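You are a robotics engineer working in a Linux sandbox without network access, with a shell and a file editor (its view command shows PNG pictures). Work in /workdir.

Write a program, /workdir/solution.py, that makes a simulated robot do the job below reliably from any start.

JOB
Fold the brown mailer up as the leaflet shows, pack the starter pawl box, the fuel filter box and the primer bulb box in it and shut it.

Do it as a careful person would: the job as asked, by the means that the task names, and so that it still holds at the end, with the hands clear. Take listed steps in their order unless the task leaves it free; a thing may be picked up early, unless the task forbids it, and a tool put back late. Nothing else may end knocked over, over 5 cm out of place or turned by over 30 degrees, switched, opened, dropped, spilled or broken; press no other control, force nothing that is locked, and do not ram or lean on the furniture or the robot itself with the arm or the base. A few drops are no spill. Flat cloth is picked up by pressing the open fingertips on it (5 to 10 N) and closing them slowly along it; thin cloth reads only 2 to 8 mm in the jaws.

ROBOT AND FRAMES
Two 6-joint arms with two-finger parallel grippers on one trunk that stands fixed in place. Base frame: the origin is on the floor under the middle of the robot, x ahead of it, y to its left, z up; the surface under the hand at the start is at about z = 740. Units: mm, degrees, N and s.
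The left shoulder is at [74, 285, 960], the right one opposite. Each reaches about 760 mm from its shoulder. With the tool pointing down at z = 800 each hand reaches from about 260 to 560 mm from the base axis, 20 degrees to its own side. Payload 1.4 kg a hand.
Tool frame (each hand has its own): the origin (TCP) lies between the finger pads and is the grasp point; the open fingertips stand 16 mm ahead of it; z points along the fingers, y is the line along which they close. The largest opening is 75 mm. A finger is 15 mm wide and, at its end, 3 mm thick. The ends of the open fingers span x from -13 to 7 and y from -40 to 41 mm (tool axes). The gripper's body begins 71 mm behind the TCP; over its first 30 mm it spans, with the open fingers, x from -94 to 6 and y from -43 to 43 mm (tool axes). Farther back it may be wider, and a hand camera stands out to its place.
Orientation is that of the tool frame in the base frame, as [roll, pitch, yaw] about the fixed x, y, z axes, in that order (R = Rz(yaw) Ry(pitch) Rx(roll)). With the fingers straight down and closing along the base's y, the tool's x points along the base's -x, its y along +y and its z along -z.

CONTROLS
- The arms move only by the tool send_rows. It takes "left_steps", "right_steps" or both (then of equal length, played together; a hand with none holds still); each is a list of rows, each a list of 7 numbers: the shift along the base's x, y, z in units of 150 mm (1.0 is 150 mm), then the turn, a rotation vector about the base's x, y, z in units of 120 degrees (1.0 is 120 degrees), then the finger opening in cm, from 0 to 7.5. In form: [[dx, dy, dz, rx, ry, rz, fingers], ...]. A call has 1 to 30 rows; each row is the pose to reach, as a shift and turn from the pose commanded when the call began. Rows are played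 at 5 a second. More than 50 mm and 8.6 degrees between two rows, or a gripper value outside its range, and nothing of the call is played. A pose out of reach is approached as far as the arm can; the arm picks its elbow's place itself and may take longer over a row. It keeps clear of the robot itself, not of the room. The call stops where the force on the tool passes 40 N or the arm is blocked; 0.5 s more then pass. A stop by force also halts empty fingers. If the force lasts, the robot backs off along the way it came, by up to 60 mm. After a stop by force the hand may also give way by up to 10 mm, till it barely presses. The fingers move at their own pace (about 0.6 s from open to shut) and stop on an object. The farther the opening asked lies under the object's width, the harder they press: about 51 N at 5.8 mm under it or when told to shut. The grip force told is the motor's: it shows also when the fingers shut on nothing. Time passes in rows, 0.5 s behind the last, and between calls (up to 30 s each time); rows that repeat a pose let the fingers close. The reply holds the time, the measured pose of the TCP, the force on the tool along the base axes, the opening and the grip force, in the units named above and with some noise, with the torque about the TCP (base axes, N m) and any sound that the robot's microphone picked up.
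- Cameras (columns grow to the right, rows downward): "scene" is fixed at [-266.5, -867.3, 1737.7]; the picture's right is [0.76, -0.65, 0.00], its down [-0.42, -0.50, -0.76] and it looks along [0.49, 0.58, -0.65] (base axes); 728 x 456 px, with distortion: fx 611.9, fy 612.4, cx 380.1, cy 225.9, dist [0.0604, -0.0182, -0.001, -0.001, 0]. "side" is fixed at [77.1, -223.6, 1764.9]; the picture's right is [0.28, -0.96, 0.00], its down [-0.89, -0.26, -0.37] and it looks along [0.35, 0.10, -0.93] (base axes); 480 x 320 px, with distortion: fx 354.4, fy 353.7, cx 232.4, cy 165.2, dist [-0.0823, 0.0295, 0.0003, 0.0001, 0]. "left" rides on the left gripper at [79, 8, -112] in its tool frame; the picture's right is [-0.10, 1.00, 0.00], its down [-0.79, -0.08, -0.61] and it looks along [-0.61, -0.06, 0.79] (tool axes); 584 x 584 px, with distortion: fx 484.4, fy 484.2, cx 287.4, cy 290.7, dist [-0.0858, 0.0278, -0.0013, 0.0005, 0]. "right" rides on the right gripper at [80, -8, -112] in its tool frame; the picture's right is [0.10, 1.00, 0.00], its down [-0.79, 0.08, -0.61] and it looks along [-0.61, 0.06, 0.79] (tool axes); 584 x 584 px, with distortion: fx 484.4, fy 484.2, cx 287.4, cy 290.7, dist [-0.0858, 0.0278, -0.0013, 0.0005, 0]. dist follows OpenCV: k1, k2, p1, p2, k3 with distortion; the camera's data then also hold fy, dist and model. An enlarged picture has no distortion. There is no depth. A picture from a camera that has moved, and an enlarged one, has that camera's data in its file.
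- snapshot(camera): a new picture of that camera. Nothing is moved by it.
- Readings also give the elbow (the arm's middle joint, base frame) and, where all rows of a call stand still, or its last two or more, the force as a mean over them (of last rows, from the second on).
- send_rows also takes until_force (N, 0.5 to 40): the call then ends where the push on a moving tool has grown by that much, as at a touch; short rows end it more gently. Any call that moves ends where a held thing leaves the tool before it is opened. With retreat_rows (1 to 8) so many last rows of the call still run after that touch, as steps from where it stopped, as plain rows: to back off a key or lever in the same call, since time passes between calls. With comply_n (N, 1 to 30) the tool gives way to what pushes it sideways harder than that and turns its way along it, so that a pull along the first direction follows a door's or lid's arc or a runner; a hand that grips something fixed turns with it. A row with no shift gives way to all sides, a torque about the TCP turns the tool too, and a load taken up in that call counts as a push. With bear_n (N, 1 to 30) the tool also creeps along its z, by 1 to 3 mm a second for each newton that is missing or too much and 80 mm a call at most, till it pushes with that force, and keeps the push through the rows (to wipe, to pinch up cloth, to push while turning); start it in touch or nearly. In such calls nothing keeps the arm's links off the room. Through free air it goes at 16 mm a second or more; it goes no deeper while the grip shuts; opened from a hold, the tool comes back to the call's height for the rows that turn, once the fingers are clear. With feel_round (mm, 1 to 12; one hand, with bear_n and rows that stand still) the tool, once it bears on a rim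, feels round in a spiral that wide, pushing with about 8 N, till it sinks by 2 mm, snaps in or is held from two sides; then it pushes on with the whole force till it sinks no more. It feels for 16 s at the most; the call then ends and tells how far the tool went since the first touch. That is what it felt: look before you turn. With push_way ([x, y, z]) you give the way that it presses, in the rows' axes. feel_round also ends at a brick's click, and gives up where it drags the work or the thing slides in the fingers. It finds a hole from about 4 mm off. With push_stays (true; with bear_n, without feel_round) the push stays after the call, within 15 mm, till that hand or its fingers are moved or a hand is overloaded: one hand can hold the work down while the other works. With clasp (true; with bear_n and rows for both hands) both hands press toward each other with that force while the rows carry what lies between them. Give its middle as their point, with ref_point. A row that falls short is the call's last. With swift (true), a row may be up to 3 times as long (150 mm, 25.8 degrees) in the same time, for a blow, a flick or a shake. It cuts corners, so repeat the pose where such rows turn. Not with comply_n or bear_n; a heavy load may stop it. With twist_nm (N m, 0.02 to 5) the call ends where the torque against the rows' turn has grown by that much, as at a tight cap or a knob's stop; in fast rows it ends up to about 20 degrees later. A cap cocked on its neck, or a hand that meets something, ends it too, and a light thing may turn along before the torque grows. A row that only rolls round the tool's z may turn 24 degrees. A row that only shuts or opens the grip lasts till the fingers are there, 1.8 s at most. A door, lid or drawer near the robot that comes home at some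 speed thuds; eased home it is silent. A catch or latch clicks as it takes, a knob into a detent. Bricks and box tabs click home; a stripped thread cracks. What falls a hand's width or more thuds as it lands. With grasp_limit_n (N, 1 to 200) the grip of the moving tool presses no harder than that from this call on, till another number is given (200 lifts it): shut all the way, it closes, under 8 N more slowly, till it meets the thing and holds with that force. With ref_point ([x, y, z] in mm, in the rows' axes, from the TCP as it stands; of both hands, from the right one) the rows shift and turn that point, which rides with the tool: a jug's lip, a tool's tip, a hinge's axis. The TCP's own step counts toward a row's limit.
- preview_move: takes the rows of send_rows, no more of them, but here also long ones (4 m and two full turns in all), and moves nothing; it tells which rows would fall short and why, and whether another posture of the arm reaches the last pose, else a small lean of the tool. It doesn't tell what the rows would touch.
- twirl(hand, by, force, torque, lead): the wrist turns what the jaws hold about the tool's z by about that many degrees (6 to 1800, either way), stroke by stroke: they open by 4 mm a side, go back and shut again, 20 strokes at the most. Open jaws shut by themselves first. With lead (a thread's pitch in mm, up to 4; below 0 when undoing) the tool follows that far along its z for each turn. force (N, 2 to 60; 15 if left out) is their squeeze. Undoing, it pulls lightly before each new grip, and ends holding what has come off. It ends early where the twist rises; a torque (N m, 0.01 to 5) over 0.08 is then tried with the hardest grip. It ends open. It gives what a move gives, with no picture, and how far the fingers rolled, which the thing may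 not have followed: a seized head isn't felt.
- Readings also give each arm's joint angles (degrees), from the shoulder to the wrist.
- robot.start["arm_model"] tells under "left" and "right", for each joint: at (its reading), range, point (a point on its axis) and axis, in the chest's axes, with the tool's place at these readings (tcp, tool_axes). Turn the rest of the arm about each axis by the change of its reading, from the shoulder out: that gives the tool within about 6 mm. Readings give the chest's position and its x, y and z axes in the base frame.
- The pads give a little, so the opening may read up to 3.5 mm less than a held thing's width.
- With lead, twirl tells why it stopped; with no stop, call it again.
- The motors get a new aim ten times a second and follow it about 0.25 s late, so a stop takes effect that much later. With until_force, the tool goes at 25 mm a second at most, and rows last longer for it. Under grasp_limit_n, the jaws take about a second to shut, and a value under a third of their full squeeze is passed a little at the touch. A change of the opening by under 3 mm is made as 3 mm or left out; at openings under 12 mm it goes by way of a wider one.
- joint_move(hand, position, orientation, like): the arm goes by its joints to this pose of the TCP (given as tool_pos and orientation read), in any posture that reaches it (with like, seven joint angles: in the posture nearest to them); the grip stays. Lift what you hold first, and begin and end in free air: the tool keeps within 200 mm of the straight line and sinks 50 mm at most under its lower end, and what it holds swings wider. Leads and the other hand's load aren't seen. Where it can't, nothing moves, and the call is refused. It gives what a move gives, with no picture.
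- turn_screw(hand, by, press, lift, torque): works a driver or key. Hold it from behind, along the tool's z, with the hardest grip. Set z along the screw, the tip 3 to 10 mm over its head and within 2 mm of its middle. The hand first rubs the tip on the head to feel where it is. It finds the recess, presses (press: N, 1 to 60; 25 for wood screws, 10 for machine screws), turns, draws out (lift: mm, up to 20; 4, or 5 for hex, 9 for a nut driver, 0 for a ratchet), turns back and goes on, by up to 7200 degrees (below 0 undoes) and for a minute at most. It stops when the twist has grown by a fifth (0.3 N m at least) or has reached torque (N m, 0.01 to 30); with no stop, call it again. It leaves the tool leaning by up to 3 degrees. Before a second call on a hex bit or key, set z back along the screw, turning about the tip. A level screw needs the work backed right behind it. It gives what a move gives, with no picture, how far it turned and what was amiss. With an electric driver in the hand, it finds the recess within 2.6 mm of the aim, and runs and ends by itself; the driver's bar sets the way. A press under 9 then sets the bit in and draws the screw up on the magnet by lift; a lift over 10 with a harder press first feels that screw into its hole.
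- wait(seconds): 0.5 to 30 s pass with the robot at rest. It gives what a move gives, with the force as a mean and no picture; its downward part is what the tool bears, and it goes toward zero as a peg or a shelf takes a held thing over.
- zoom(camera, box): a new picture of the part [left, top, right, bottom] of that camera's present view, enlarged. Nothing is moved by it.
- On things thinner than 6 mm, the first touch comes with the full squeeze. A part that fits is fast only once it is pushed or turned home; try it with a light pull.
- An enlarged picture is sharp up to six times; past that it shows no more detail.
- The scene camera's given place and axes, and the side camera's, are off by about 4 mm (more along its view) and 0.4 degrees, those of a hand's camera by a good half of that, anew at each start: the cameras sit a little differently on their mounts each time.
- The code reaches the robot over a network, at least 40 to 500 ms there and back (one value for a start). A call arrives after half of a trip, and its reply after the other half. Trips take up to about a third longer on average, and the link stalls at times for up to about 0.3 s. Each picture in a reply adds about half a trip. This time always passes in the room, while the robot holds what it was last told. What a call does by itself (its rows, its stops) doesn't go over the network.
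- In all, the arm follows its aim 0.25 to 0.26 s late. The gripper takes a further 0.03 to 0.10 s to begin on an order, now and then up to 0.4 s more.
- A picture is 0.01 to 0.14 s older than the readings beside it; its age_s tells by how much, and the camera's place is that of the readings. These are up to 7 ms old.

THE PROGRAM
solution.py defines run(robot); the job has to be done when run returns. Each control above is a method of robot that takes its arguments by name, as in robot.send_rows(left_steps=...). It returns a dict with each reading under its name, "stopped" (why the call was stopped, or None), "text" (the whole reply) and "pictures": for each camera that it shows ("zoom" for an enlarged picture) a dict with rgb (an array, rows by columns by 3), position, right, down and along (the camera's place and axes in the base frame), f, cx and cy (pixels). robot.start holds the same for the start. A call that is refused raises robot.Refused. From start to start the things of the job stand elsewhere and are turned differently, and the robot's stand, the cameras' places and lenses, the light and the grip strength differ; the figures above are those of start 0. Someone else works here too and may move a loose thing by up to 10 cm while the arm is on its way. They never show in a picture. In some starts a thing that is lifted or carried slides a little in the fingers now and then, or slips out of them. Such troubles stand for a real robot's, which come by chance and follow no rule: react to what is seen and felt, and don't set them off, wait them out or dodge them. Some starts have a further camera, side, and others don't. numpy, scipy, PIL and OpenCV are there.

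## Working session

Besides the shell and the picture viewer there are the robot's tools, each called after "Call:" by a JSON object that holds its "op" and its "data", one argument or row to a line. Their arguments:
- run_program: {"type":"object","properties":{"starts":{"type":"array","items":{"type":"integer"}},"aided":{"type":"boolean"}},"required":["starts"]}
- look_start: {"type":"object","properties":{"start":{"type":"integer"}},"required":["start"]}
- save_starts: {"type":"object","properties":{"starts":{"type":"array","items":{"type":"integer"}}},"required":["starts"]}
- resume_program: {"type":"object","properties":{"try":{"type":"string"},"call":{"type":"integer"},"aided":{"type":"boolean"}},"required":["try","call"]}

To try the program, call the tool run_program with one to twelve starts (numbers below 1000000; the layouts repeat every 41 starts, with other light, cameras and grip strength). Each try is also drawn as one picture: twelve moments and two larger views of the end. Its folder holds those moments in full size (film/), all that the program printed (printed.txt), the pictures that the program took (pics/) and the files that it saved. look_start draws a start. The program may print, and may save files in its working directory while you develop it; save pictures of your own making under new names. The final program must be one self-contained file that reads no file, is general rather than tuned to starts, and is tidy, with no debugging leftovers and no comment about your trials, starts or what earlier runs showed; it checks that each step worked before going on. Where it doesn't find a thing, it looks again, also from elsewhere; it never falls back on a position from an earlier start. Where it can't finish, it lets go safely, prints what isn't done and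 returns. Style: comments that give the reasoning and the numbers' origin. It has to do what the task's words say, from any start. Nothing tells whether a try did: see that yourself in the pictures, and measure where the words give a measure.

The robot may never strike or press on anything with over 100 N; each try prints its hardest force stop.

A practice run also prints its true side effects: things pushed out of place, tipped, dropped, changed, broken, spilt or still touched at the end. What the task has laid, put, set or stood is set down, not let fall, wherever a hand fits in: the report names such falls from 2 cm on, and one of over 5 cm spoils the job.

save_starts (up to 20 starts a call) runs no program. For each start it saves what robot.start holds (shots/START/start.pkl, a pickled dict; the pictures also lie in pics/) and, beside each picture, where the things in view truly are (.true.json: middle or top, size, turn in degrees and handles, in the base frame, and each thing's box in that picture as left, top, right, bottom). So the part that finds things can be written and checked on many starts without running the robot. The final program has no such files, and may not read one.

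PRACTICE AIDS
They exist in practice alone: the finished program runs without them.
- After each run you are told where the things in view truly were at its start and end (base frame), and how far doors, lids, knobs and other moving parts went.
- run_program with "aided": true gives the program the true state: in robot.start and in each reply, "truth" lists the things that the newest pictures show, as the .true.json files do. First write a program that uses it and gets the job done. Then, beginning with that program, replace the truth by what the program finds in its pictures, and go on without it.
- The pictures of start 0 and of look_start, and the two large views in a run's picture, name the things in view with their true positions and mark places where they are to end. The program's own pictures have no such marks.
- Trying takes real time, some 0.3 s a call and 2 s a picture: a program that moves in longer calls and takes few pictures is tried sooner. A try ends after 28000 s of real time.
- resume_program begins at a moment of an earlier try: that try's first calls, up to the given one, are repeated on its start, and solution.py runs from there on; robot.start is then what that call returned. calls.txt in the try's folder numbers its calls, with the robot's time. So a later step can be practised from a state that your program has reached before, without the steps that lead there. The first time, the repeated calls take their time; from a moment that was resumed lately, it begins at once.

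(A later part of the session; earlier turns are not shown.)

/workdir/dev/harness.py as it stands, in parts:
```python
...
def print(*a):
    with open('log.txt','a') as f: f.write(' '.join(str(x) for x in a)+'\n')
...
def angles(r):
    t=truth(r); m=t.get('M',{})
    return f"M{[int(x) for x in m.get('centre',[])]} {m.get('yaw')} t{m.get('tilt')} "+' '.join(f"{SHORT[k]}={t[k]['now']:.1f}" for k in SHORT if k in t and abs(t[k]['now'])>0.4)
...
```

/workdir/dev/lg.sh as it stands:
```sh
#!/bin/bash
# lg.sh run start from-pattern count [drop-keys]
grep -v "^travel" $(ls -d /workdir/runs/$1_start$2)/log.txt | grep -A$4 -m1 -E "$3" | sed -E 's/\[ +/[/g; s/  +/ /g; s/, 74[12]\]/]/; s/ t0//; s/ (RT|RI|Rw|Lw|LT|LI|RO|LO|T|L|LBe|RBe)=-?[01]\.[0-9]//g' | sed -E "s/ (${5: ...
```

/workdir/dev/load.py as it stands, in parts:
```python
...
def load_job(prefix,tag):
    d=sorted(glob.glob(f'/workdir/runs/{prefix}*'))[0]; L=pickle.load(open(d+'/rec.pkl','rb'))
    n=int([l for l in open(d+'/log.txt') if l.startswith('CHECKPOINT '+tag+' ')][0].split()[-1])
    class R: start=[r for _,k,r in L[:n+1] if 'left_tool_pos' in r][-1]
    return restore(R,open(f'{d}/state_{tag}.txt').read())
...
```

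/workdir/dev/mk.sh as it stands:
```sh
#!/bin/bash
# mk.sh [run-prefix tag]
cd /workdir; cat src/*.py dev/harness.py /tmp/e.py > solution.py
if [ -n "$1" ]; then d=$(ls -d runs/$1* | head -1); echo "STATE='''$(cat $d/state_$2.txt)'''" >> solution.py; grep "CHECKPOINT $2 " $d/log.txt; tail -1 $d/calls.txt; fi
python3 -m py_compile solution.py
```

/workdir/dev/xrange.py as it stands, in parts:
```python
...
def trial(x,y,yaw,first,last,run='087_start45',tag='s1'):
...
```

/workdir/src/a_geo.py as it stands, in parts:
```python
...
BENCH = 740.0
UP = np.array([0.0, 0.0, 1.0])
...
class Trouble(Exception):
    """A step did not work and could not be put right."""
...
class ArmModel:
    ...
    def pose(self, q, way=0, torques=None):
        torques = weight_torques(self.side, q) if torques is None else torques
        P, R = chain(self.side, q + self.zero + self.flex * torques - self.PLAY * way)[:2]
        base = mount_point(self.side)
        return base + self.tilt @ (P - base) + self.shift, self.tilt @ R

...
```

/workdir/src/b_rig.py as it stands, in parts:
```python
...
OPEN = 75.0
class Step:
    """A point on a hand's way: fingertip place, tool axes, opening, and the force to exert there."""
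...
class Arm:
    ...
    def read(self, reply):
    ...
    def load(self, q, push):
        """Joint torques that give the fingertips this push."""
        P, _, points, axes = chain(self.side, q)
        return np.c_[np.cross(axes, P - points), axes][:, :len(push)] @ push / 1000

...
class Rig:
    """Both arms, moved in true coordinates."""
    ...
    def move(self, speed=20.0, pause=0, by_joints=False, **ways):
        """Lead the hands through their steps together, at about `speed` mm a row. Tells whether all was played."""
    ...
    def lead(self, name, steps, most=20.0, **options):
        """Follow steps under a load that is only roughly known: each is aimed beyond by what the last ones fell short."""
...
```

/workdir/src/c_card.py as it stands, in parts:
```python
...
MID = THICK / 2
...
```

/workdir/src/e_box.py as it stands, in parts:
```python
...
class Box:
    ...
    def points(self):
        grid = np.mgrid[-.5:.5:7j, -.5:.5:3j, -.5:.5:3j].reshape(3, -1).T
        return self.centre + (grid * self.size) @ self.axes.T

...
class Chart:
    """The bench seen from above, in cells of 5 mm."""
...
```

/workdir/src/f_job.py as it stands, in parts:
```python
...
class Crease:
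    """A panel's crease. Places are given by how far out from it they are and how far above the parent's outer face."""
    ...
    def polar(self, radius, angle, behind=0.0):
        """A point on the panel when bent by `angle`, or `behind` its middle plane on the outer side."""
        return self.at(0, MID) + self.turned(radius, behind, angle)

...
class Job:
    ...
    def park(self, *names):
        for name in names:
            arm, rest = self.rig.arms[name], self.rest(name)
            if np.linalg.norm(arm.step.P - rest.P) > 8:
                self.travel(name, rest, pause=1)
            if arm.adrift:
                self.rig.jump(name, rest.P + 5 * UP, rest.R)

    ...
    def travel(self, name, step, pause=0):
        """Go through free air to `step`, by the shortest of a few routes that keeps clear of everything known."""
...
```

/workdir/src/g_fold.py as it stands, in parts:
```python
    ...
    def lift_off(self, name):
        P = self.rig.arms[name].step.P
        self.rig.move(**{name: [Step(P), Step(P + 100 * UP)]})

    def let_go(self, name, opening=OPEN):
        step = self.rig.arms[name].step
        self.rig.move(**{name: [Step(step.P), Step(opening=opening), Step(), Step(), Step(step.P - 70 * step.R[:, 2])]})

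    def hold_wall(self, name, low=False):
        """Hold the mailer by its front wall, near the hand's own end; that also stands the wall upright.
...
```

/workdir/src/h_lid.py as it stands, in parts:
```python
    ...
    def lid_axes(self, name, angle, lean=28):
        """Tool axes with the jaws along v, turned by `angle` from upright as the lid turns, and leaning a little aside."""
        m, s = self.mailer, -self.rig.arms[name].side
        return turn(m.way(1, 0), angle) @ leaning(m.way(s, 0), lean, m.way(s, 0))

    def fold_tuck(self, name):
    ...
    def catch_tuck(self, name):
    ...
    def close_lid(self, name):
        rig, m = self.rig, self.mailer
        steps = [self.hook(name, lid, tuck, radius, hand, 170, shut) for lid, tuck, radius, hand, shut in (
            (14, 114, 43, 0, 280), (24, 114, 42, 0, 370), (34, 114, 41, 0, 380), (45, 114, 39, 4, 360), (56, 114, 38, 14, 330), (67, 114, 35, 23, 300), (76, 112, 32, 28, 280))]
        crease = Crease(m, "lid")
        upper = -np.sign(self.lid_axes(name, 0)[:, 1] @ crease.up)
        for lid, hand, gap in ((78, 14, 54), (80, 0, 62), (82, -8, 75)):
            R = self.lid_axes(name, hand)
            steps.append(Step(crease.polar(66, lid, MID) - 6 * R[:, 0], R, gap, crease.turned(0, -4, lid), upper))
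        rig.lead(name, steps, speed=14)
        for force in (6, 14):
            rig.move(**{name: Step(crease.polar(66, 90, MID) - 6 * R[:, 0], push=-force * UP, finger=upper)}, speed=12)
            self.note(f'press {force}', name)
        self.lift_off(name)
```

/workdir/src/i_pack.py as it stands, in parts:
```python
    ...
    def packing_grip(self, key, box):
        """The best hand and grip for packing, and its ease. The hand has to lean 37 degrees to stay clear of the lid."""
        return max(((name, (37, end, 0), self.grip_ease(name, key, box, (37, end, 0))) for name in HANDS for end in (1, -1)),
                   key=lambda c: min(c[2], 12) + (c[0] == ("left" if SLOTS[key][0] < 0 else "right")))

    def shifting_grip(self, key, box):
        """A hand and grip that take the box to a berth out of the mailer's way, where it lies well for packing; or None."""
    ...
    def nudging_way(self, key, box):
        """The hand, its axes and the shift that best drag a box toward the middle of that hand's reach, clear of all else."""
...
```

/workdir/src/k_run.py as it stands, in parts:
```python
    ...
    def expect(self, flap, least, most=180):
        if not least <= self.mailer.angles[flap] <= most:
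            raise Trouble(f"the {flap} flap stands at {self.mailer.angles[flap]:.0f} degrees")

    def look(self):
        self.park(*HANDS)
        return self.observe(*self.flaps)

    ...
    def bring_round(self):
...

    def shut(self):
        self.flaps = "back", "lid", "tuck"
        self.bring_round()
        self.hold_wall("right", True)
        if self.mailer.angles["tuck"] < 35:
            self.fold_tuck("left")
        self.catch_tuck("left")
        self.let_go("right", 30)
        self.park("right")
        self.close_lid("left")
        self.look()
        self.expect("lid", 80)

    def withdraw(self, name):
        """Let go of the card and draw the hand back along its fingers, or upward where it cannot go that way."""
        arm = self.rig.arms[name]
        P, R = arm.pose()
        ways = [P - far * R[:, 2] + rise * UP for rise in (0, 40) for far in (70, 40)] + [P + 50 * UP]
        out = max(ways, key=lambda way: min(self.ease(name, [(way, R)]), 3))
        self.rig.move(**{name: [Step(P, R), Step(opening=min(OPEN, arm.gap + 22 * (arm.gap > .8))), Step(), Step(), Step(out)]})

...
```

```bash
cd /workdir && cat src/g_fold.py
```

```text
    # ------------------------------------------------------------ basic moves on the card

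    def approach(self, name, P, R, opening, height=60.0, finger=0):
        """Come over P through free air and down to just above it."""
        self.travel(name, Step(P + height * UP, R, opening, finger=finger))
        self.rig.move(**{name: Step(P + 10 * UP, finger=finger)})
        self.rig.settle(name)

    def hold(self, name, P, R, push, opening=POKE, height=90.0):
        """Come down on P and keep pressing there, so that the mailer stays put."""
        self.approach(name, P, R, opening, height)
        self.rig.move(**{name: [Step(P), Step(P, push=push)]}, speed=12, pause=1)

    def crack(self, name, crease, radius, top, squeeze, lift):
        """Bend a flat flap up by friction, so that it keeps a gap to the bench. Tells the angle it got to.

        One finger stands on the bench and presses its pad against the flap's cut edge. The pad must be nearly
        upright to meet the 3 mm edge at its foot; a lean of 4 degrees just keeps the other finger off the card.
        """
        rig, arm = self.rig, self.rig.arms[name]
        R = crease.leaning(4)
        outer = np.sign(R[:, 1] @ crease.out)
        self.approach(name, crease.at(radius + 12, 0), R, 70, 40, outer)
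        rig.move(**{name: [Step(crease.at(radius + 12, 0), push=-3 * UP, finger=outer),
                           Step(crease.at(radius, 0), push=crease.way(-squeeze, -4), finger=outer)]}, speed=8, pause=1)
        self.note('edge', name)
        best = 0.0
        for angle in np.arange(5, top + 25, 5):
            rig.move(**{name: Step(crease.polar(radius, angle, 1), push=crease.turned(-squeeze, -lift * min(1, .17 + angle / 15), angle), finger=outer)}, speed=10)
            P, R = arm.pose()
            tip = P + outer * arm.gap / 2 * R[:, 1]
            reached, held = crease.angle_at(tip, 1), np.linalg.norm(tip - crease.at(0, MID)) > radius - 14
            self.note(f'crack {angle} {reached:.0f} r{np.linalg.norm(tip - crease.at(0, MID)):.1f}', name)
            best = max(best, reached) if held else best
            if reached > top or not held:
                break
        if held:
            lower = [Step(crease.polar(radius, angle, 1), push=crease.turned(-squeeze, -1, angle), finger=outer) for angle in (20, 13)]
            rig.move(**{name: lower + [Step(crease.polar(radius, 13, 1), finger=outer), Step(crease.polar(radius + 20, 13), finger=outer)]})
        else:
            rig.move(**{name: [Step(tip + 25 * UP, finger=outer), Step(crease.at(radius + 12, (tip - crease.origin) @ UP + 30), finger=outer)]})
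        return best

    def get_under(self, name, crease, radius, depth, top, squeeze, lift, flat):
        """Bring the shut fingertips `depth` under a flap; if it lies `flat` on the bench, bend it up first."""
        rig = self.rig
        for attempt in range(4):
            if (flat or attempt) and self.crack(name, crease, radius, top, squeeze, lift) < top - 6 and attempt % 2 == 0:
                continue
            self.travel(name, Step(crease.at(radius + 24, 50), crease.leaning(52), 0))
            rig.move(**{name: Step(crease.at(radius + 17, 12))})
            rig.move(**{name: Step(crease.at(radius + 15, 2), push=-1.5 * UP)}, speed=10)
            self.note('down', name)
            height = (rig.arms[name].pose()[0] - crease.origin) @ UP + .5
            rig.move(**{name: [Step(crease.at(radius + 13, height)), Step(crease.at(radius - depth, height), push=crease.way(-2, 0))]}, speed=10)
            self.note('under', name)
            if rig.miss(name) @ crease.out < depth - 3:
                return
            rig.move(**{name: [Step(crease.at(radius + 15, 3)), Step(crease.at(radius + 20, 40))]})
        raise Trouble("a flap could not be lifted off the bench")

    def sweep(self, name, crease, path, moment, most=14.0):
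        """Push a panel round its crease. `path` lists radius, angle and tool axes.

        The arm is soft, so each step is sent with the force that the last one turned out to need.
        """
        rig, arm = self.rig, self.rig.arms[name]
        for radius, angle, R in path:
            normal = crease.turned(0, -1, angle)
            rig.move(**{name: Step(crease.polar(radius, angle, TOUCH), R, push=moment / radius * normal)}, speed=14)
            lag = -rig.miss(name) @ normal
            self.note(f'sweep {radius:.0f} {angle:.0f} M{moment:.0f} lag {lag:.1f} at {crease.angle_at(arm.pose()[0], TOUCH):.0f}', name)
            moment = np.clip(moment + .7 * lag / arm.give(normal) * radius, 0, most * radius)
        return crease.angle_at(arm.pose()[0], TOUCH)

    # ------------------------------------------------------------ the front and back walls

    def wall_creases(self, m, front=28, back=50):
        """For the blank lying across: the hand on the front wall's side, the other, and the two walls' creases.

        They are taken a little aside, away from the robot; that also misses the front wall's thumb notch.
        """
        far = np.sign(m.way(1, 0)[0])
        return (*(HANDS if m.way(0, -1)[1] > 0 else HANDS[::-1]), Crease(m, "front", front * far), Crease(m, "back", back * far))

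    def behind_front(self, crease):
        """The pose that holds the floor down while the front wall is raised, leaning out of the wall's way."""
        return crease.at(-72, 5), turn(crease.out * np.sign(crease.out[1]), 10) @ leaning(-crease.out, 45, BACKWARD)

    def wall_ease(self, m):
        near, far, c, b = self.wall_creases(m)
        return min(self.ease(near, [(c.at(5, 30), c.leaning(4)), (c.at(100, 50), c.leaning(52)), (c.polar(48, 70), c.leaning(70)), (c.polar(48, 150), c.leaning(70)), (c.at(-36, 95), c.leaning(15))]),
                   self.ease(far, [self.behind_front(c), (b.polar(195, 35), b.leaning(4)), (b.at(253, 50), b.leaning(52)), (b.polar(48, 150), b.leaning(70))]))

    def easing_off(self, crease, angle):
        """The steps that let an overbent wall come back."""
        return [Step(crease.polar(48, a, TOUCH), push=crease.turned(0, -f, a))
                for a, f in ((145, 5), (120, 3), (95, 1), (70, 0)) if a < angle] + [Step(crease.at(100, 60), crease.leaning(52))]

    def raise_front(self):
        rig, m = self.rig, self.mailer
        near, far, c, _ = self.wall_creases(m)
        self.hold(far, *self.behind_front(c), c.way(5.5, -20))
        self.get_under(near, c, 63, 15, 26, 14, 6, m.angles["front"] < 14)
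        rig.move(**{near: Step(c.polar(48, 18, TOUCH), push=c.turned(-4, -4, 18))}, speed=10)
        self.sweep(near, c, [(48, a, c.leaning(np.interp(a, [60, 130], [52, 70]))) for a in (35, 50, 68, 86, 104, 122, 134)], 220)
        rig.move(**{near: self.easing_off(c, 134)}, speed=14)
        rig.move(**{far: [Step(c.at(-72, 5)), Step(c.at(-76, 55)), Step(c.at(-150, 100))]})
        m.angles["front"] = 62

    def raise_back(self):
        """Lift the lid by its far edge, then slide down it to the back wall, which the lid alone would not bend far enough."""
        rig, m = self.rig, self.mailer
        near, far, c, b = self.wall_creases(m)
        self.hold(near, c.at(-36, 5), c.leaning(15), c.way(-2, -16))
        self.get_under(far, b, 229, 26, 26, 6, 2, m.angles["back"] < 8)
        path = (203, 8), (203, 18), (203, 30), (200, 45), (195, 60), (180, 75), (140, 85), (100, 90), (70, 95), (48, 100), (48, 112), (48, 124), (48, 135)
        self.sweep(far, b, [(r, a, b.leaning(np.interp(a, [90, 130], [52, 70]))) for r, a in path], 200)
        rig.move(**{far: self.easing_off(b, 135)}, speed=14)
        self.lift_off(near)
        m.angles.update(back=65, lid=-3)

    def squeeze_walls(self):
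        """Overbend both walls against each other, so that they stay nearly upright and the mailer stays put."""
        rig, m = self.rig, self.mailer
        near, far, c, b = self.wall_creases(m, 20, 20)
        creases = {near: c, far: b}
        for name, crease in creases.items():
            self.travel(name, Step(crease.at(90, 45), crease.leaning(55), 0))
        rig.move(**{name: Step(crease.polar(48, 42, 12)) for name, crease in creases.items()})
        for angle, force in ((70, 1), (85, 2), (100, 3), (115, 4), (130, 5), (142, 8), (150, 13)):
            rig.move(**{name: Step(k.polar(48, angle, TOUCH), k.leaning(np.interp(angle, [70, 130], [55, 70])), push=k.turned(0, -force, angle))
                        for name, k in creases.items()}, speed=12)
        rig.wait(15)
        self.note('squeezed', *HANDS)
        rig.move(**{name: self.easing_off(crease, 150) for name, crease in creases.items()}, speed=14)
        m.angles.update({wall + "ear" + tag: -12 for wall in ("front", "back") for tag in "RL"}, front=88, back=87)

    def pinch_pose(self, mailer, aside, camera):
        """Fingertips astride the standing front wall, 28 mm down from its top."""
        crease = Crease(mailer, "front", aside)
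        angle = min(90, mailer.angles["front"])
        return crease.polar(35, angle), leaning(crease.out, 90 - angle, camera * crease.along)

    def carry(self, stages):
        """Take the mailer by its front wall and slide it through the stages, as far as one hold allows."""
        rig = self.rig

        def merit(choice):
            name, eases = choice[0], []
            for stage in stages:
                P, R = self.pinch_pose(stage, *choice[1:])
                ease = self.ease(name, [(P, R), (P + 60 * UP, R)])
                if ease < 6 or stage.way(0, -1)[1] * rig.arms[name].side < -.75:
                    break
                eases.append(ease)
            return len(eases), min(eases, default=0)

        choice = max(((name, aside, camera) for name in HANDS for aside in (-45, 45) for camera in (-1, 1)), key=merit)
        name, count = choice[0], merit(choice)[0]
        if count < 2:
            raise Trouble("the front wall is out of reach")
        poses = [self.pinch_pose(stage, *choice[1:]) for stage in stages[:count]]
        P, R = poses[0]
        self.travel(name, Step(P + 50 * UP, R, 40))
        rig.move(**{name: Step(P)})
        rig.settle(name)
        rig.move(**{name: Step(opening=0)}, grasp_limit_n=25, pause=4)
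        self.note(f'pinched {choice} {count}/{len(stages)}', name)
        rig.move(**{name: [Step(P + 3 * UP, R) for P, R in poses]}, speed=18)
        rig.settle(name)
        self.note('carried', name)
        self.mailer = stages[count - 1]
        rig.move(**{name: Step(opening=30)}, pause=1)
        rig.move(**{name: Step(poses[-1][0] + 60 * UP)})
        self.park(name)

    def lift_off(self, name):
        P = self.rig.arms[name].step.P
        self.rig.move(**{name: [Step(P), Step(P + 100 * UP)]})

    def let_go(self, name, opening=OPEN):
        step = self.rig.arms[name].step
        self.rig.move(**{name: [Step(step.P), Step(opening=opening), Step(), Step(), Step(step.P - 70 * step.R[:, 2])]})

    def hold_wall(self, name, low=False):
        """Hold the mailer by its front wall, near the hand's own end; that also stands the wall upright.

        A low hand leans far out and leaves the room over the mailer to the other one.
        """
        rig, m, s = self.rig, self.mailer, -self.rig.arms[name].side
        aside, up, lean, force = (58, 48, 48, 9) if low else (65, 32, 22, 15)
        P, R = m.at(s * aside, -56.5, up), leaning(m.way(s, 0), lean, m.way(s, 0))
        astride = P + m.way(0, -up * cosd(m.angles["front"]))
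        self.travel(name, Step(astride - 60 * R[:, 2], R, 30 if low else 44))
        rig.move(**{name: [Step(astride), Step(P)]})
        rig.move(**{name: Step(opening=0)}, grasp_limit_n=50, pause=3)
        self.note(f'pinched {rig.arms[name].gap}', name)
        if not .8 < rig.arms[name].gap < 5:
            raise Trouble("the front wall was not where it had been seen")
        rig.move(**{name: Step(push=-force * UP)}, speed=14)
        self.note('holding', name)
        m.angles["front"] = 90
        m.x, m.y = m.at(0, rig.miss(name) @ m.way(0, 1))[:2]

    def side_axes(self, name, lean, forward):
        """Tool axes that lean out to the hand's own side of the mailer, turned by `forward` toward its front."""
        m, s = self.mailer, -self.rig.arms[name].side
        return leaning(m.way(s * cosd(forward), -sind(forward)), lean, m.way(-s * sind(forward), -cosd(forward)))

    def fold_ear(self, name, wall):
        """Push an ear round until it nearly lies against its wall; it springs back to about a right angle."""
        rig, m = self.rig, self.mailer
        ear = wall + "ear" + ("R" if name == "right" else "L")
        crease = Crease(m, ear, 73 if wall == "back" else -84)
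        lean, forward = (50, [10, 20, 55]) if wall == "back" else (40, [0, 5, 10])
        path = [Step(crease.polar(38, a, 8), self.side_axes(name, lean, np.interp(a, [0, 70, 165], forward)), push=crease.turned(0, -f, a))
                for a, f in ((-25, 0), (-5, 1), (15, 2), (35, 3), (60, 2.5), (85, 2), (110, 1.6), (135, 1.6), (158, 1.8))]
        start = crease.at(38, -32) + 6 * UP
        self.travel(name, Step(start + 45 * crease.out + 15 * UP, path[0].R, 0))
        rig.move(**{name: Step(start)})
        self.note('start', name)
        for step in path:
            rig.move(**{name: step}, speed=12)
            self.note(f'{ear} {crease.angle_at(rig.arms[name].pose()[0], 8):.0f}', name)
        if wall == "back":
            rig.wait(3)
        rig.move(**{name: [Step(crease.polar(40, 140, 8)), Step(crease.polar(40, 130, 8) + 55 * UP), Step(m.at(-rig.arms[name].side * 170, -20, 110))]})
        m.angles[ear] = 86

    def stand_back(self, name):
        """Folding its ears has tipped the back wall. Push it upright from behind; its worn crease keeps it there."""
        rig, m, s = self.rig, self.mailer, -self.rig.arms[name].side
        crease, behind = Crease(m, "back", s * 83), m.at(s * 83, 100, 28)
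        self.travel(name, Step(behind + m.way(s * 60, 0, 25), self.side_axes(name, 55, 0), 0))
        rig.move(**{name: [Step(behind), Step(crease.polar(38, 65, 8))]})
        self.note('behind', name)
        rig.move(**{name: Step(crease.polar(38, 89, 8), push=crease.turned(0, -1.5, 90))}, speed=10, pause=2)
        self.note('stood', name)
        rig.move(**{name: [Step(crease.polar(38, 60, 8)), Step(behind + m.way(s * 60, -10, 25))]})
        m.angles["back"] = 86

    def roll_pose(self, name, out, up, lean, opening, push):
        """The step that has the finger nearer to the mailer at a place by the side crease, 24 mm before its middle."""
        crease = Crease(self.mailer, "outer" + TAGS[name], -24)
        R = crease.leaning(lean) @ turn([0, 1, 0], -22)
        return Step(crease.at(out, up), R, opening, crease.way(*push), -np.sign(R[:, 1] @ crease.out))

    def raise_side(self, name):
        """The holding hand tilts the mailer, so that a finger gets under the side flap and can push it up.

        A crease is soft once it has given way, and takes all further bending. Pushed square to the flap, the creases give
        in the right order, from the floor outward; lifted by its edge, the flap would buckle at the wrong one.
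        """
        rig, m, other = self.rig, self.mailer, partner(name)
        holding, before, out = rig.arms[other].step, rig.miss(other), m.way(-rig.arms[name].side, 0)
        self.travel(name, self.roll_pose(name, 165, 45, 48, 0, (0, 0)))
        tilted = Step(holding.P + 15 * UP, turn(cross(out, UP), 5) @ holding.R)
        rig.move(**{other: [Step(holding.P), tilted], name: self.roll_pose(name, 150, 8, 48, 0, (0, 0))}, speed=10)
        rig.settle(name)
        self.note('tipped', name, other)
        rig.move(**{name: self.roll_pose(name, 107, 8, 48, 0, (0, 0))}, speed=12)
        self.note('under', name, other)
        rig.move(**{other: [Step(holding.P, holding.R, push=1.5 * out), holding], name: self.roll_pose(name, 107, 8, 48, 0, (-2, 1))}, speed=10)
        self.note('down', name, other)
        m.x, m.y = (m.at(0, 0) + rig.miss(other) - before)[:2]
        for out, up, opening in ((104, 22, 0), (96, 46, 12), (80, 70, 40)):
            rig.move(**{name: self.roll_pose(name, out, up, 48, opening, (-1.5, 1.3))})
            self.note(f'in {out}', name)

    def roll_side(self, name):
        """One finger leads the inner wall over the ears and down, while the other keeps the outer wall upright.

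        The way in from the side also suits a flap that has sprung back to a hook.
        """
        rig = self.rig
        if self.mailer.angles["outer" + TAGS[name]] < 34:
            self.raise_side(name)
        else:
            self.travel(name, self.roll_pose(name, 135, 62, 48, 30, (0, 0)))
            rig.move(**{name: self.roll_pose(name, 95, 68, 48, 45, (0, 0))})
        for out, up, opening, force in ((52, 86, 65, 1), (5, 99, OPEN, 1.5), (-16, 104, OPEN, 2.5)):
            rig.move(**{name: self.roll_pose(name, out, up, 48, opening, (-force, 0))})
            self.note(f'in {out}', name)
        for angle, lean, inward in ((130, 48, 0), (150, 42, 1), (180, 30, 2), (205, 15, 2), (230, 3, 2), (255, 0, 1)):
            strip = min(180, angle)  # the strip is 7 mm wide, and the finger goes 40 mm beyond it
            out, up = 7 * cosd(strip) + 40 * cosd(angle) + 2 * sind(angle), 64.5 + 7 * sind(strip) + 40 * sind(angle) - 2 * cosd(angle)
            opening = min(OPEN, (3 - out) / cosd(lean)) if angle > 140 else OPEN
            rig.move(**{name: self.roll_pose(name, out, up, lean, opening, (-3 * sind(angle) - inward, 3 * cosd(angle)))}, speed=12)
            self.note(f'roll {angle}', name)

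    def lock_side(self, name):
        """Pinch the double wall, so that its tabs come over their slots, and drive them in.

        The tabs drag on the floor, so the first pinch is low down and hard. Then the squeeze is eased until the pads can
        slide, and as they slide down they draw the inner wall with them. A press on the top seats the tabs fully.
        """
        rig, arm, crease = self.rig, self.rig.arms[name], Crease(self.mailer, "outer" + TAGS[name], -24)
        rig.move(**{name: Step(crease.at(-13, 17), opening=32)}, speed=10)
        self.note('low', name)
        for squeeze in (11, 16, 16):
            rig.move(**{name: Step(crease.at(-4, 19), opening=0)}, grasp_limit_n=200, pause=3)
            self.note(f'hard G{rig.reply[name + "_grip_force"]} o{arm.gap}', name)
            if not 6 < arm.gap < 14:
                raise Trouble("the side wall is not between the fingers")
            rig.wait(6)
            rig.move(**{name: Step(opening=0)}, grasp_limit_n=squeeze, pause=3)
            rig.move(**{name: Step(crease.at(-4, 11), push=-(9 + squeeze) * UP)}, speed=12, pause=1)
            self.note(f'slid G{rig.reply[name + "_grip_force"]}', name)
            P = arm.pose()[0]
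            rig.move(**{name: [Step(P), Step(opening=15), Step(), Step(P + 10 * UP)]})
            if self.clicked():
                break
        top = P + (BENCH + 66 - P[2]) * UP + 12 * crease.along - 2 * crease.out
        rig.move(**{name: [Step(opening=24), Step(P + (BENCH + 82 - P[2]) * UP), Step(top + 16 * UP, opening=0), Step()]})
        self.note('above', name)
        rig.move(**{name: [Step(top), Step(top, push=-17 * UP)]}, speed=10, pause=1)
        self.note('pressed', name)
        rig.move(**{name: [Step(top), Step(top + 40 * UP)]})
        self.mailer.angles.update({flap + TAGS[name]: 90 for flap in ("outer", "top", "inner", "frontear", "backear")})

    def clicked(self):
        return any("click" in line for line in self.rig.heard)
```

```bash
cd /workdir && dev/mk.sh && cat dev/xrange.py && cat dev/load.py && cat dev/l2.sh && nproc
```

```text
# xrange.py run tag first last : dry run with the mailer put elsewhere; reports soft-IK use and least body room
import sys
exec(open('/workdir/dev/load.py').read())
np.set_printoptions(precision=1,suppress=True)
def trial(x,y,yaw,first,last,run='087_start45',tag='s1'):
    j=load_job(run,tag); j.mailer=Mailer(x,y,yaw,j.mailer.angles); j.station=Mailer(x,y,yaw); rig=j.rig; worst={}; cur=['']
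    def play(rows,**o):
        for n,r in rows.items():
            a=rig.arms[n]; a.aim,a.opening=r[-1]; a.q=a.goal.copy(); a.gap=max(a.opening,9 if o.get('grasp_limit_n')==200 else 2)
        rig.heard.append('click'); return True
    rig.play=play; rig.wait=lambda s:None; rig.settle=lambda *a,**k:None; rig.miss=lambda n:np.zeros(3); rig.reply={'left_grip_force':0,'right_grip_force':0}
    Job.note=Rig.note=Job.log=lambda *a:None; j.observe=lambda *a,**k:j.mailer.angles
    oc=Arm.command
    def command(a,q,push):
        st=sys._getframe(2); names=[]
        while st: names.append(st.f_code.co_name); st=st.f_back
        fn=[n for n in names if n not in('move','lead','<listcomp>','travel','trial','<module>','park')][0]
        aim=q+a.load(q,push)*(1/STIFFNESS+a.model.flex)
        w=worst.setdefault(fn,[99,99]); w[0]=min(w[0],margin(aim)); w[1]=min(w[1],body_clearance(a.side,aim)); return oc(a,q,push)
    Arm.command=command
    for n in HANDS: a=rig.arms[n]; s=j.rest(n); a.step=s; a.q=a.goal=a.aim=rig.solve(n,s.P,s.R)
    for k,(what,stage) in enumerate(j.stages()):
        if first<=k<=last and not 6<=k<=8:
            try: stage()
            except Trouble as t: worst[what]=str(t); break
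    Arm.command=oc
    return {k:v if isinstance(v,str) else tuple(int(round(z)) for z in v) for k,v in worst.items() if isinstance(v,str) or v[0]<2 or v[1]<6}
if __name__=='__main__':
    for x in (365,380,395,410,425): print(x,trial(x,0,-90,2,11))
    for y,yaw in ((40,-90),(-40,-90),(0,-100),(0,-80)): print(y,yaw,trial(395,y,yaw,2,11))
import glob,os,builtins
exec(compile(''.join(open(_f).read() for _f in sorted(glob.glob('/workdir/src/*.py'))+['/workdir/dev/harness.py']),'all','exec'))
print=builtins.print
def load_job(prefix,tag):
    d=sorted(glob.glob(f'/workdir/runs/{prefix}*'))[0]; L=pickle.load(open(d+'/rec.pkl','rb'))
    n=int([l for l in open(d+'/log.txt') if l.startswith('CHECKPOINT '+tag+' ')][0].split()[-1])
    class R: start=[r for _,k,r in L[:n+1] if 'left_tool_pos' in r][-1]
    return restore(R,open(f'{d}/state_{tag}.txt').read())
def chart_picture(j,extra=()):
    b=j.bench; im=np.zeros((*b.inland.shape,3),np.uint8); im[b.inland>0]=(120,120,0); im[b.free==0]=(255,255,255)
    for cells,col in extra: im[cells]=im[cells]//2+np.array(col,np.uint8)//2
    im[Chart.draw(j.mailer.faces())]=(60,120,180)
    for k,x in j.boxes.items(): im[Chart.draw(x.faces())]={YELLOW:(0,255,255),BLUE:(255,0,0),GREEN:(0,255,0)}[PARTS[k][0]]
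    return im[::-1,::-1].copy()
#!/bin/bash
# l2.sh run start from count [dropkeys] [width] : compact log
dev/lg.sh "$1" "$2" "$3" "$4" "${5:-zz}" 400 | sed -E 's/ M\[[^]]*\] -?[0-9.]+//; s/miss \[[^]]*\] //g; s/(=-?[0-9]+)\.[0-9]/\1/g; s/ cpu [0-9.]+//' | cut -c1-${6:-150}
2
```

```bash
cd /workdir && python3 - <<'EOF'
import re
p='src/h_lid.py'; s=open(p).read()
old=s[s.index("        rig.lead(name, steps, speed=14)"):]
new='''        rig.lead(name, steps, speed=14)
        self.press_lid(name)

    def lid_pressing(self, name, lid, force=0.0):
        """The step that has one finger of the open hand on the lid's middle."""
        crease, R = Crease(self.mailer, "lid"), self.lid_axes(name, -8)
        return Step(crease.polar(66, lid, MID) - 6 * R[:, 0], R, OPEN, -force * UP, -np.sign(self.lid_axes(name, 0)[:, 1] @ crease.up))

    def press_lid(self, name):
        for force in (6, 14):
            self.rig.move(**{name: self.lid_pressing(name, 90, force)}, speed=12)
            self.note(f'press {force}', name)
        self.lift_off(name)
'''
s=s.replace(old,new); open(p,'w').write(s)
p='src/k_run.py'; s=open(p).read()
old=s[s.index("    def shut(self):"):s.index("    def withdraw")]
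new='''    def shut(self):
        self.flaps = "back", "lid", "tuck"
        if self.mailer.angles["lid"] > 70:
            self.travel("left", self.lid_pressing("left", 55))
            self.press_lid("left")
        else:
            self.bring_round()
            self.hold_wall("right", True)
            if self.mailer.angles["tuck"] < 35:
                self.fold_tuck("left")
            self.catch_tuck("left")
            self.let_go("right", 30)
            self.park("right")
            self.close_lid("left")
        self.look()
        self.expect("lid", 85)

'''
s=s.replace(old,new); open(p,'w').write(s)
EOF
grep -h "^OBS" runs/088_start{42,44,46,48,49,50,51,53}/log.txt | grep "tuck" | awk '{print $(NF-5),$(NF-4),$(NF-3),$(NF-2),$(NF-1),$NF}'
dev/mk.sh && time python3 -c "
exec(open('dev/xrange.py').read().split('if __name__')[0])
print(trial(398,0,-90,2,11))"
```

```text
back 91/nan lid 90/nan tuck 90/nan
back 92/nan lid 90/nan tuck 55/nan
back 92/nan lid 91/nan tuck 90/nan
back 92/nan lid 90/nan tuck 90/nan
back 92/nan lid 90/nan tuck 90/nan
back 92/nan lid 90/nan tuck 90/nan
back 91/nan lid 87/92 tuck 88/nan
back 91/nan lid 90/nan tuck 90/nan
{'shutting the lid': 'the lid flap stands at -1 degrees'}
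real	0m5.305s
user	0m5.130s
sys	0m0.120s
```

```bash
cd /workdir && grep -H "^OBS.*tuck" runs/088_start*/log.txt | cut -c1-200; tail -8 runs/088_start46/log.txt | cut -c1-260; ls runs/088_start46/pics | tail -4
```

```text
runs/088_start42/log.txt:OBS 507 t0 [384.6  -2.7 -90.2] moved [-7.9 -0.9 -0.1] err [ 8.6  0.3 -0.2] fit 0.014 cpu 0.3 back 91/nan lid 90/nan tuck 90/nan
runs/088_start44/log.txt:OBS 586 t0 [382.8  -3.6 -90.3] moved [-8.8 -1.4 -0.1] err [ 8.8  0.4 -0.3] fit 0.010 cpu 0.4 back 92/nan lid 90/nan tuck 55/nan
runs/088_start46/log.txt:OBS 580 t0 [395.9  -5.2 -90.6] moved [ 0.7 -5.8 -0.5] err [-8.1  4.8  0.4] fit 0.037 cpu 0.3 back 92/nan lid 91/nan tuck 90/nan
runs/088_start47/log.txt:OBS 535 t0 [381.7  -6.2 -94.9] moved [ -5.7 -11.5   1.8] err [-2.3  0.8  0.1] fit 0.025 cpu 0.4 back 91/nan lid -0/1 tuck 68/69
runs/088_start47/log.txt:OBS 552 t0 [394.5  -0.4 -98. ] moved [-3.5 -0.4  0. ] err [-2.5  0.6  0. ] fit 0.022 cpu 0.3 back 91/nan lid -0/0 tuck 69/69
runs/088_start47/log.txt:OBS 572 t0 [390.3 -11.3 -96.4] moved [ -5.3 -10.8   1.6] err [-2.7 -0.3 -0.4] fit 0.024 cpu 0.4 back 91/nan lid -0/0 tuck 71/72
runs/088_start48/log.txt:OBS 536 t0 [387.7  -1.5 -90.9] moved [-4.8 -2.8 -0.3] err [-2.3  0.5  0.1] fit 0.020 cpu 0.3 back 92/nan lid 90/nan tuck 90/nan
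runs/088_start49/log.txt:OBS 506 t0 [379.8  -2.3 -88.8] moved [-12.1   1.2   0.8] err [ 2.8 -3.3 -0.8] fit 0.020 cpu 0.3 back 92/nan lid 90/nan tuck 90/nan
runs/088_start50/log.txt:OBS 521 t0 [384.   -1.5 -88.2] moved [-5.3 -3.  -0. ] err [ 4.  -1.5 -0.2] fit 0.011 cpu 0.3 back 92/nan lid 90/nan tuck 90/nan
runs/088_start51/log.txt:OBS 536 t0 [390.2  -1.1 -87.7] moved [-1.8 -1.3  1.7] err [3.2 1.9 0.3] fit 0.026 cpu 0.3 back 91/nan lid 87/92 tuck 88/nan
runs/088_start53/log.txt:OBS 536 t0 [387.1   2.7 -89.2] moved [-8.1  1.4  0.4] err [ 5.1  1.7 -0.2] fit 0.025 cpu 0.3 back 91/nan lid 90/nan tuck 90/nan
lead [  4.9 -12.2  11.6] l [  8.2 -46.4  80.7] miss [ -9.3 -14.2 -13.1] F[-0.8 -0.3  0.3] o62 M[404, -10, 741] -91.0 t0 F=90.2 B=91.2 L=80.3 T=98.3 RT=89.5 LO=89.6 LT=87.7 LI=91.7 LFe=89.5 Rw=89.2 Lw=89.6
lead [ 11.4 -10.2  12.6] l [  5.9 -44.3  84.7] miss [ -9.6 -12.5 -13. ] F[-0.4 -0.1  0.3] o75 M[404, -10, 741] -91.0 t0 F=90.1 B=91.2 L=80.6 T=98.0 RT=89.4 LO=89.6 LT=87.7 LI=91.7 LFe=89.5 Rw=89.2 Lw=89.6
press 6 l [  6.  -44.3  82.3] miss [0.7 0.1 6.3] F[ 0.9  0.3 -4.7] o75 M[404, -10, 741] -91.0 t0 F=90.1 B=91.2 L=80.9 T=97.8 RT=89.4 LO=89.6 LT=87.7 LI=91.7 LFe=89.5 Rw=89.2 Lw=89.6
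press 14 l [  6.8 -45.   81.9] miss [ 1.5 -0.6  5.9] F[  0.5   0.4 -12.4] o75 M[404, -10, 741] -91.0 t0 F=90.1 B=91.1 L=81.1 T=97.6 RT=89.4 LO=89.6 LT=87.7 LI=91.7 LFe=89.5 Rw=89.2 Lw=89.6
travel left 0.0 2 [ -9.2 156.6]
OBS 580 t0 [395.9  -5.2 -90.6] moved [ 0.7 -5.8 -0.5] err [-8.1  4.8  0.4] fit 0.037 cpu 0.3 back 92/nan lid 91/nan tuck 90/nan
CHECKPOINT s11 clock 1085.8 calls 580
DONE 1085.8
635_left.json
635_left.png
636_right.json
636_right.png
```

```bash
cd /workdir && grep -H "^press 14" runs/08[78]_start*/log.txt | sed -E 's/M\[.*L=([0-9.]+) T=.*/L=\1/' | cut -c1-140
```

```text
runs/087_start45/log.txt:press 14 l [  6.8 -44.8  73.4] miss [ 1.5 -0.5 -2.7] F[-0.4 -0.2 -9.2] o75 L=91.4
runs/087_start52/log.txt:press 14 l [  3.6 -46.6  72.1] miss [-1.7 -0.8 -2.5] F[-0.4 -0.1 -9. ] o75 L=91.4
runs/088_start42/log.txt:press 14 l [  5.4 -45.   73.4] miss [ 0.1 -0.3 -2.2] F[ -0.1  -0.1 -10.9] o74 L=91.5
runs/088_start44/log.txt:press 14 l [  3.  -45.9  73.3] miss [-2.3 -0.2 -1.4] F[  0.8  -0.1 -12.5] o75 L=91.5
runs/088_start46/log.txt:press 14 l [  6.8 -45.   81.9] miss [ 1.5 -0.6  5.9] F[  0.5   0.4 -12.4] o75 L=81.1
runs/088_start48/log.txt:press 14 l [  6.8 -47.   71.8] miss [ 1.5 -0.6 -2.2] F[-0.8  0.  -9.5] o75 L=91.4
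runs/088_start49/log.txt:press 14 l [  2.8 -43.8  72.3] miss [-2.5  2.7 -1.5] F[  0.9  -0.3 -12.6] o74 L=91.3
runs/088_start50/log.txt:press 14 l [  5.9 -45.4  73.6] miss [0.6 1.7 0.4] F[  0.5  -0.1 -12.3] o74 L=91.5
runs/088_start51/log.txt:press 14 l [  6.  -45.9  72.3] miss [ 0.7  0.3 -1.8] F[-0.8  0.1 -9.1] o74 L=91.4
runs/088_start53/log.txt:press 14 l [  1.1 -48.3  72.9] miss [-4.2 -2.  -1.1] F[  0.9  -0.1 -12.9] o74 L=91.5
```

```bash
cd /workdir && python3 - <<'EOF'
p='src/h_lid.py'; s=open(p).read()
old=s[s.index("    def press_lid(self, name):"):]
new='''    def press_lid(self, name):
        """Press the lid home. The hand's height tells better than a picture whether it is: 73 mm then, and 1 more a degree."""
        for force in (6, 14):
            self.rig.move(**{name: self.lid_pressing(name, 90, force)}, speed=12)
            self.note(f'press {force}', name)
        height = self.rig.arms[name].pose()[0][2] - BENCH
        self.lift_off(name)
        if height > 78:
            raise Trouble("the lid does not go right down")
'''
s=s.replace(old,new); open(p,'w').write(s)
p='src/k_run.py'; s=open(p).read()
s=s.replace('self.expect("lid", 85)','self.expect("lid", 80)'); open(p,'w').write(s)
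EOF
cat > dev/extreme.py <<'EOF'
exec(open('/workdir/dev/load.py').read())
import sys,time
np.set_printoptions(precision=1,suppress=True)
Job.note=Rig.note=Job.log=lambda *a:None
for run in sys.argv[1:]:
    j=load_job(run,'s0')
    for k,b in j.boxes.items():
        t=time.process_time(); way=Chart.read(j.needed,b.points()).min()<8
        pg=j.packing_grip(k,b); c=j.shifting_grip(k,b)
        out=f'{run} {k[:7]} {b.centre[:2]} {b.yaw:.0f} inway {way} pack {pg[0]} {pg[2]:.0f} shift '+(f'{c[0]} {c[1]} {c[2].centre[:2]} {c[3]}' if c else 'None')
        if c is None:
            try: n,R,s=j.nudging_way(k,b); out+=f' nudge {n} {R[:,2]} {s}'
            except Trouble as e: out+=' '+str(e)
        print(out,f'{time.process_time()-t:.1f}s')
EOF
dev/mk.sh && python3 dev/extreme.py 088_start43 088_start46 088_start48 088_start50 087_start52
```

```text
088_start43 starter [253.  218.1] 105 inway True pack right 22 shift left (20, 1, 0) [373.8 402. ] (20, -1, 0) 0.4s
088_start43 fuel fi [383.2 236.7] 78 inway True pack left 15 shift left (20, 1, 0) [373.8 402. ] (20, -1, 0) 0.4s
088_start43 primer  [ 207.3 -381.7] 49 inway True pack right -11 shift None nudge right [-0.2  0.1 -1. ] [112.8 -41.    0. ] 1.1s
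088_start46 starter [642.2  91.7] 167 inway True pack left 32 shift left (37, 1, 0) [646.9 175.3] (37, -1, 0) 0.4s
088_start46 fuel fi [274.6 223.6] 70 inway True pack right 39 shift left (20, 1, 0) [382.8 368.6] (20, -1, 0) 0.4s
088_start46 primer  [ 515.5 -354.2] 24 inway False pack right 64 shift right (20, -1, 0) [ 545.  -457.6] (20, -1, 0) 0.4s
088_start48 starter [670.9 148.5] 74 inway False pack left -90 shift None nudge left [ 0.7 -0.2 -0.7] [-112.8   41.     0. ] 0.9s
088_start48 fuel fi [665.1 280.9] 135 inway False pack left 16 shift left (37, 1, 0) [660. 300.] (37, -1, 0) 0.4s
088_start48 primer  [ 403.2 -428.9] 54 inway True pack right 36 shift right (20, -1, 0) [ 371.8 -480. ] (20, -1, 0) 0.5s
088_start50 starter [245.8 218.1] 114 inway True pack right 10 shift left (0, 1, 0) [327. 494.] (0, -1, 0) 0.3s
088_start50 fuel fi [544.6 247.6] 154 inway True pack left 70 shift left (37, 1, 0) [626.9 240.4] (37, -1, 0) 0.3s
088_start50 primer  [ 331.8 -476.2] 29 inway False pack right 39 shift right (20, -1, 0) [ 327. -494.] (20, -1, 0) 0.5s
087_start52 starter [495.9 227. ] 158 inway True pack left 54 shift left (20, 1, 0) [567.2 353.3] (20, -1, 0) 0.3s
087_start52 fuel fi [681.7 101.9] 56 inway False pack left -90 shift None nudge left [ 0.7 -0.2 -0.7] [-91.9  77.1   0. ] 0.9s
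087_start52 primer  [ 643.6 -374.1] 123 inway False pack right 21 shift right (37, 1, 0) [ 656.7 -362.7] (37, -1, 0) 0.5s
```

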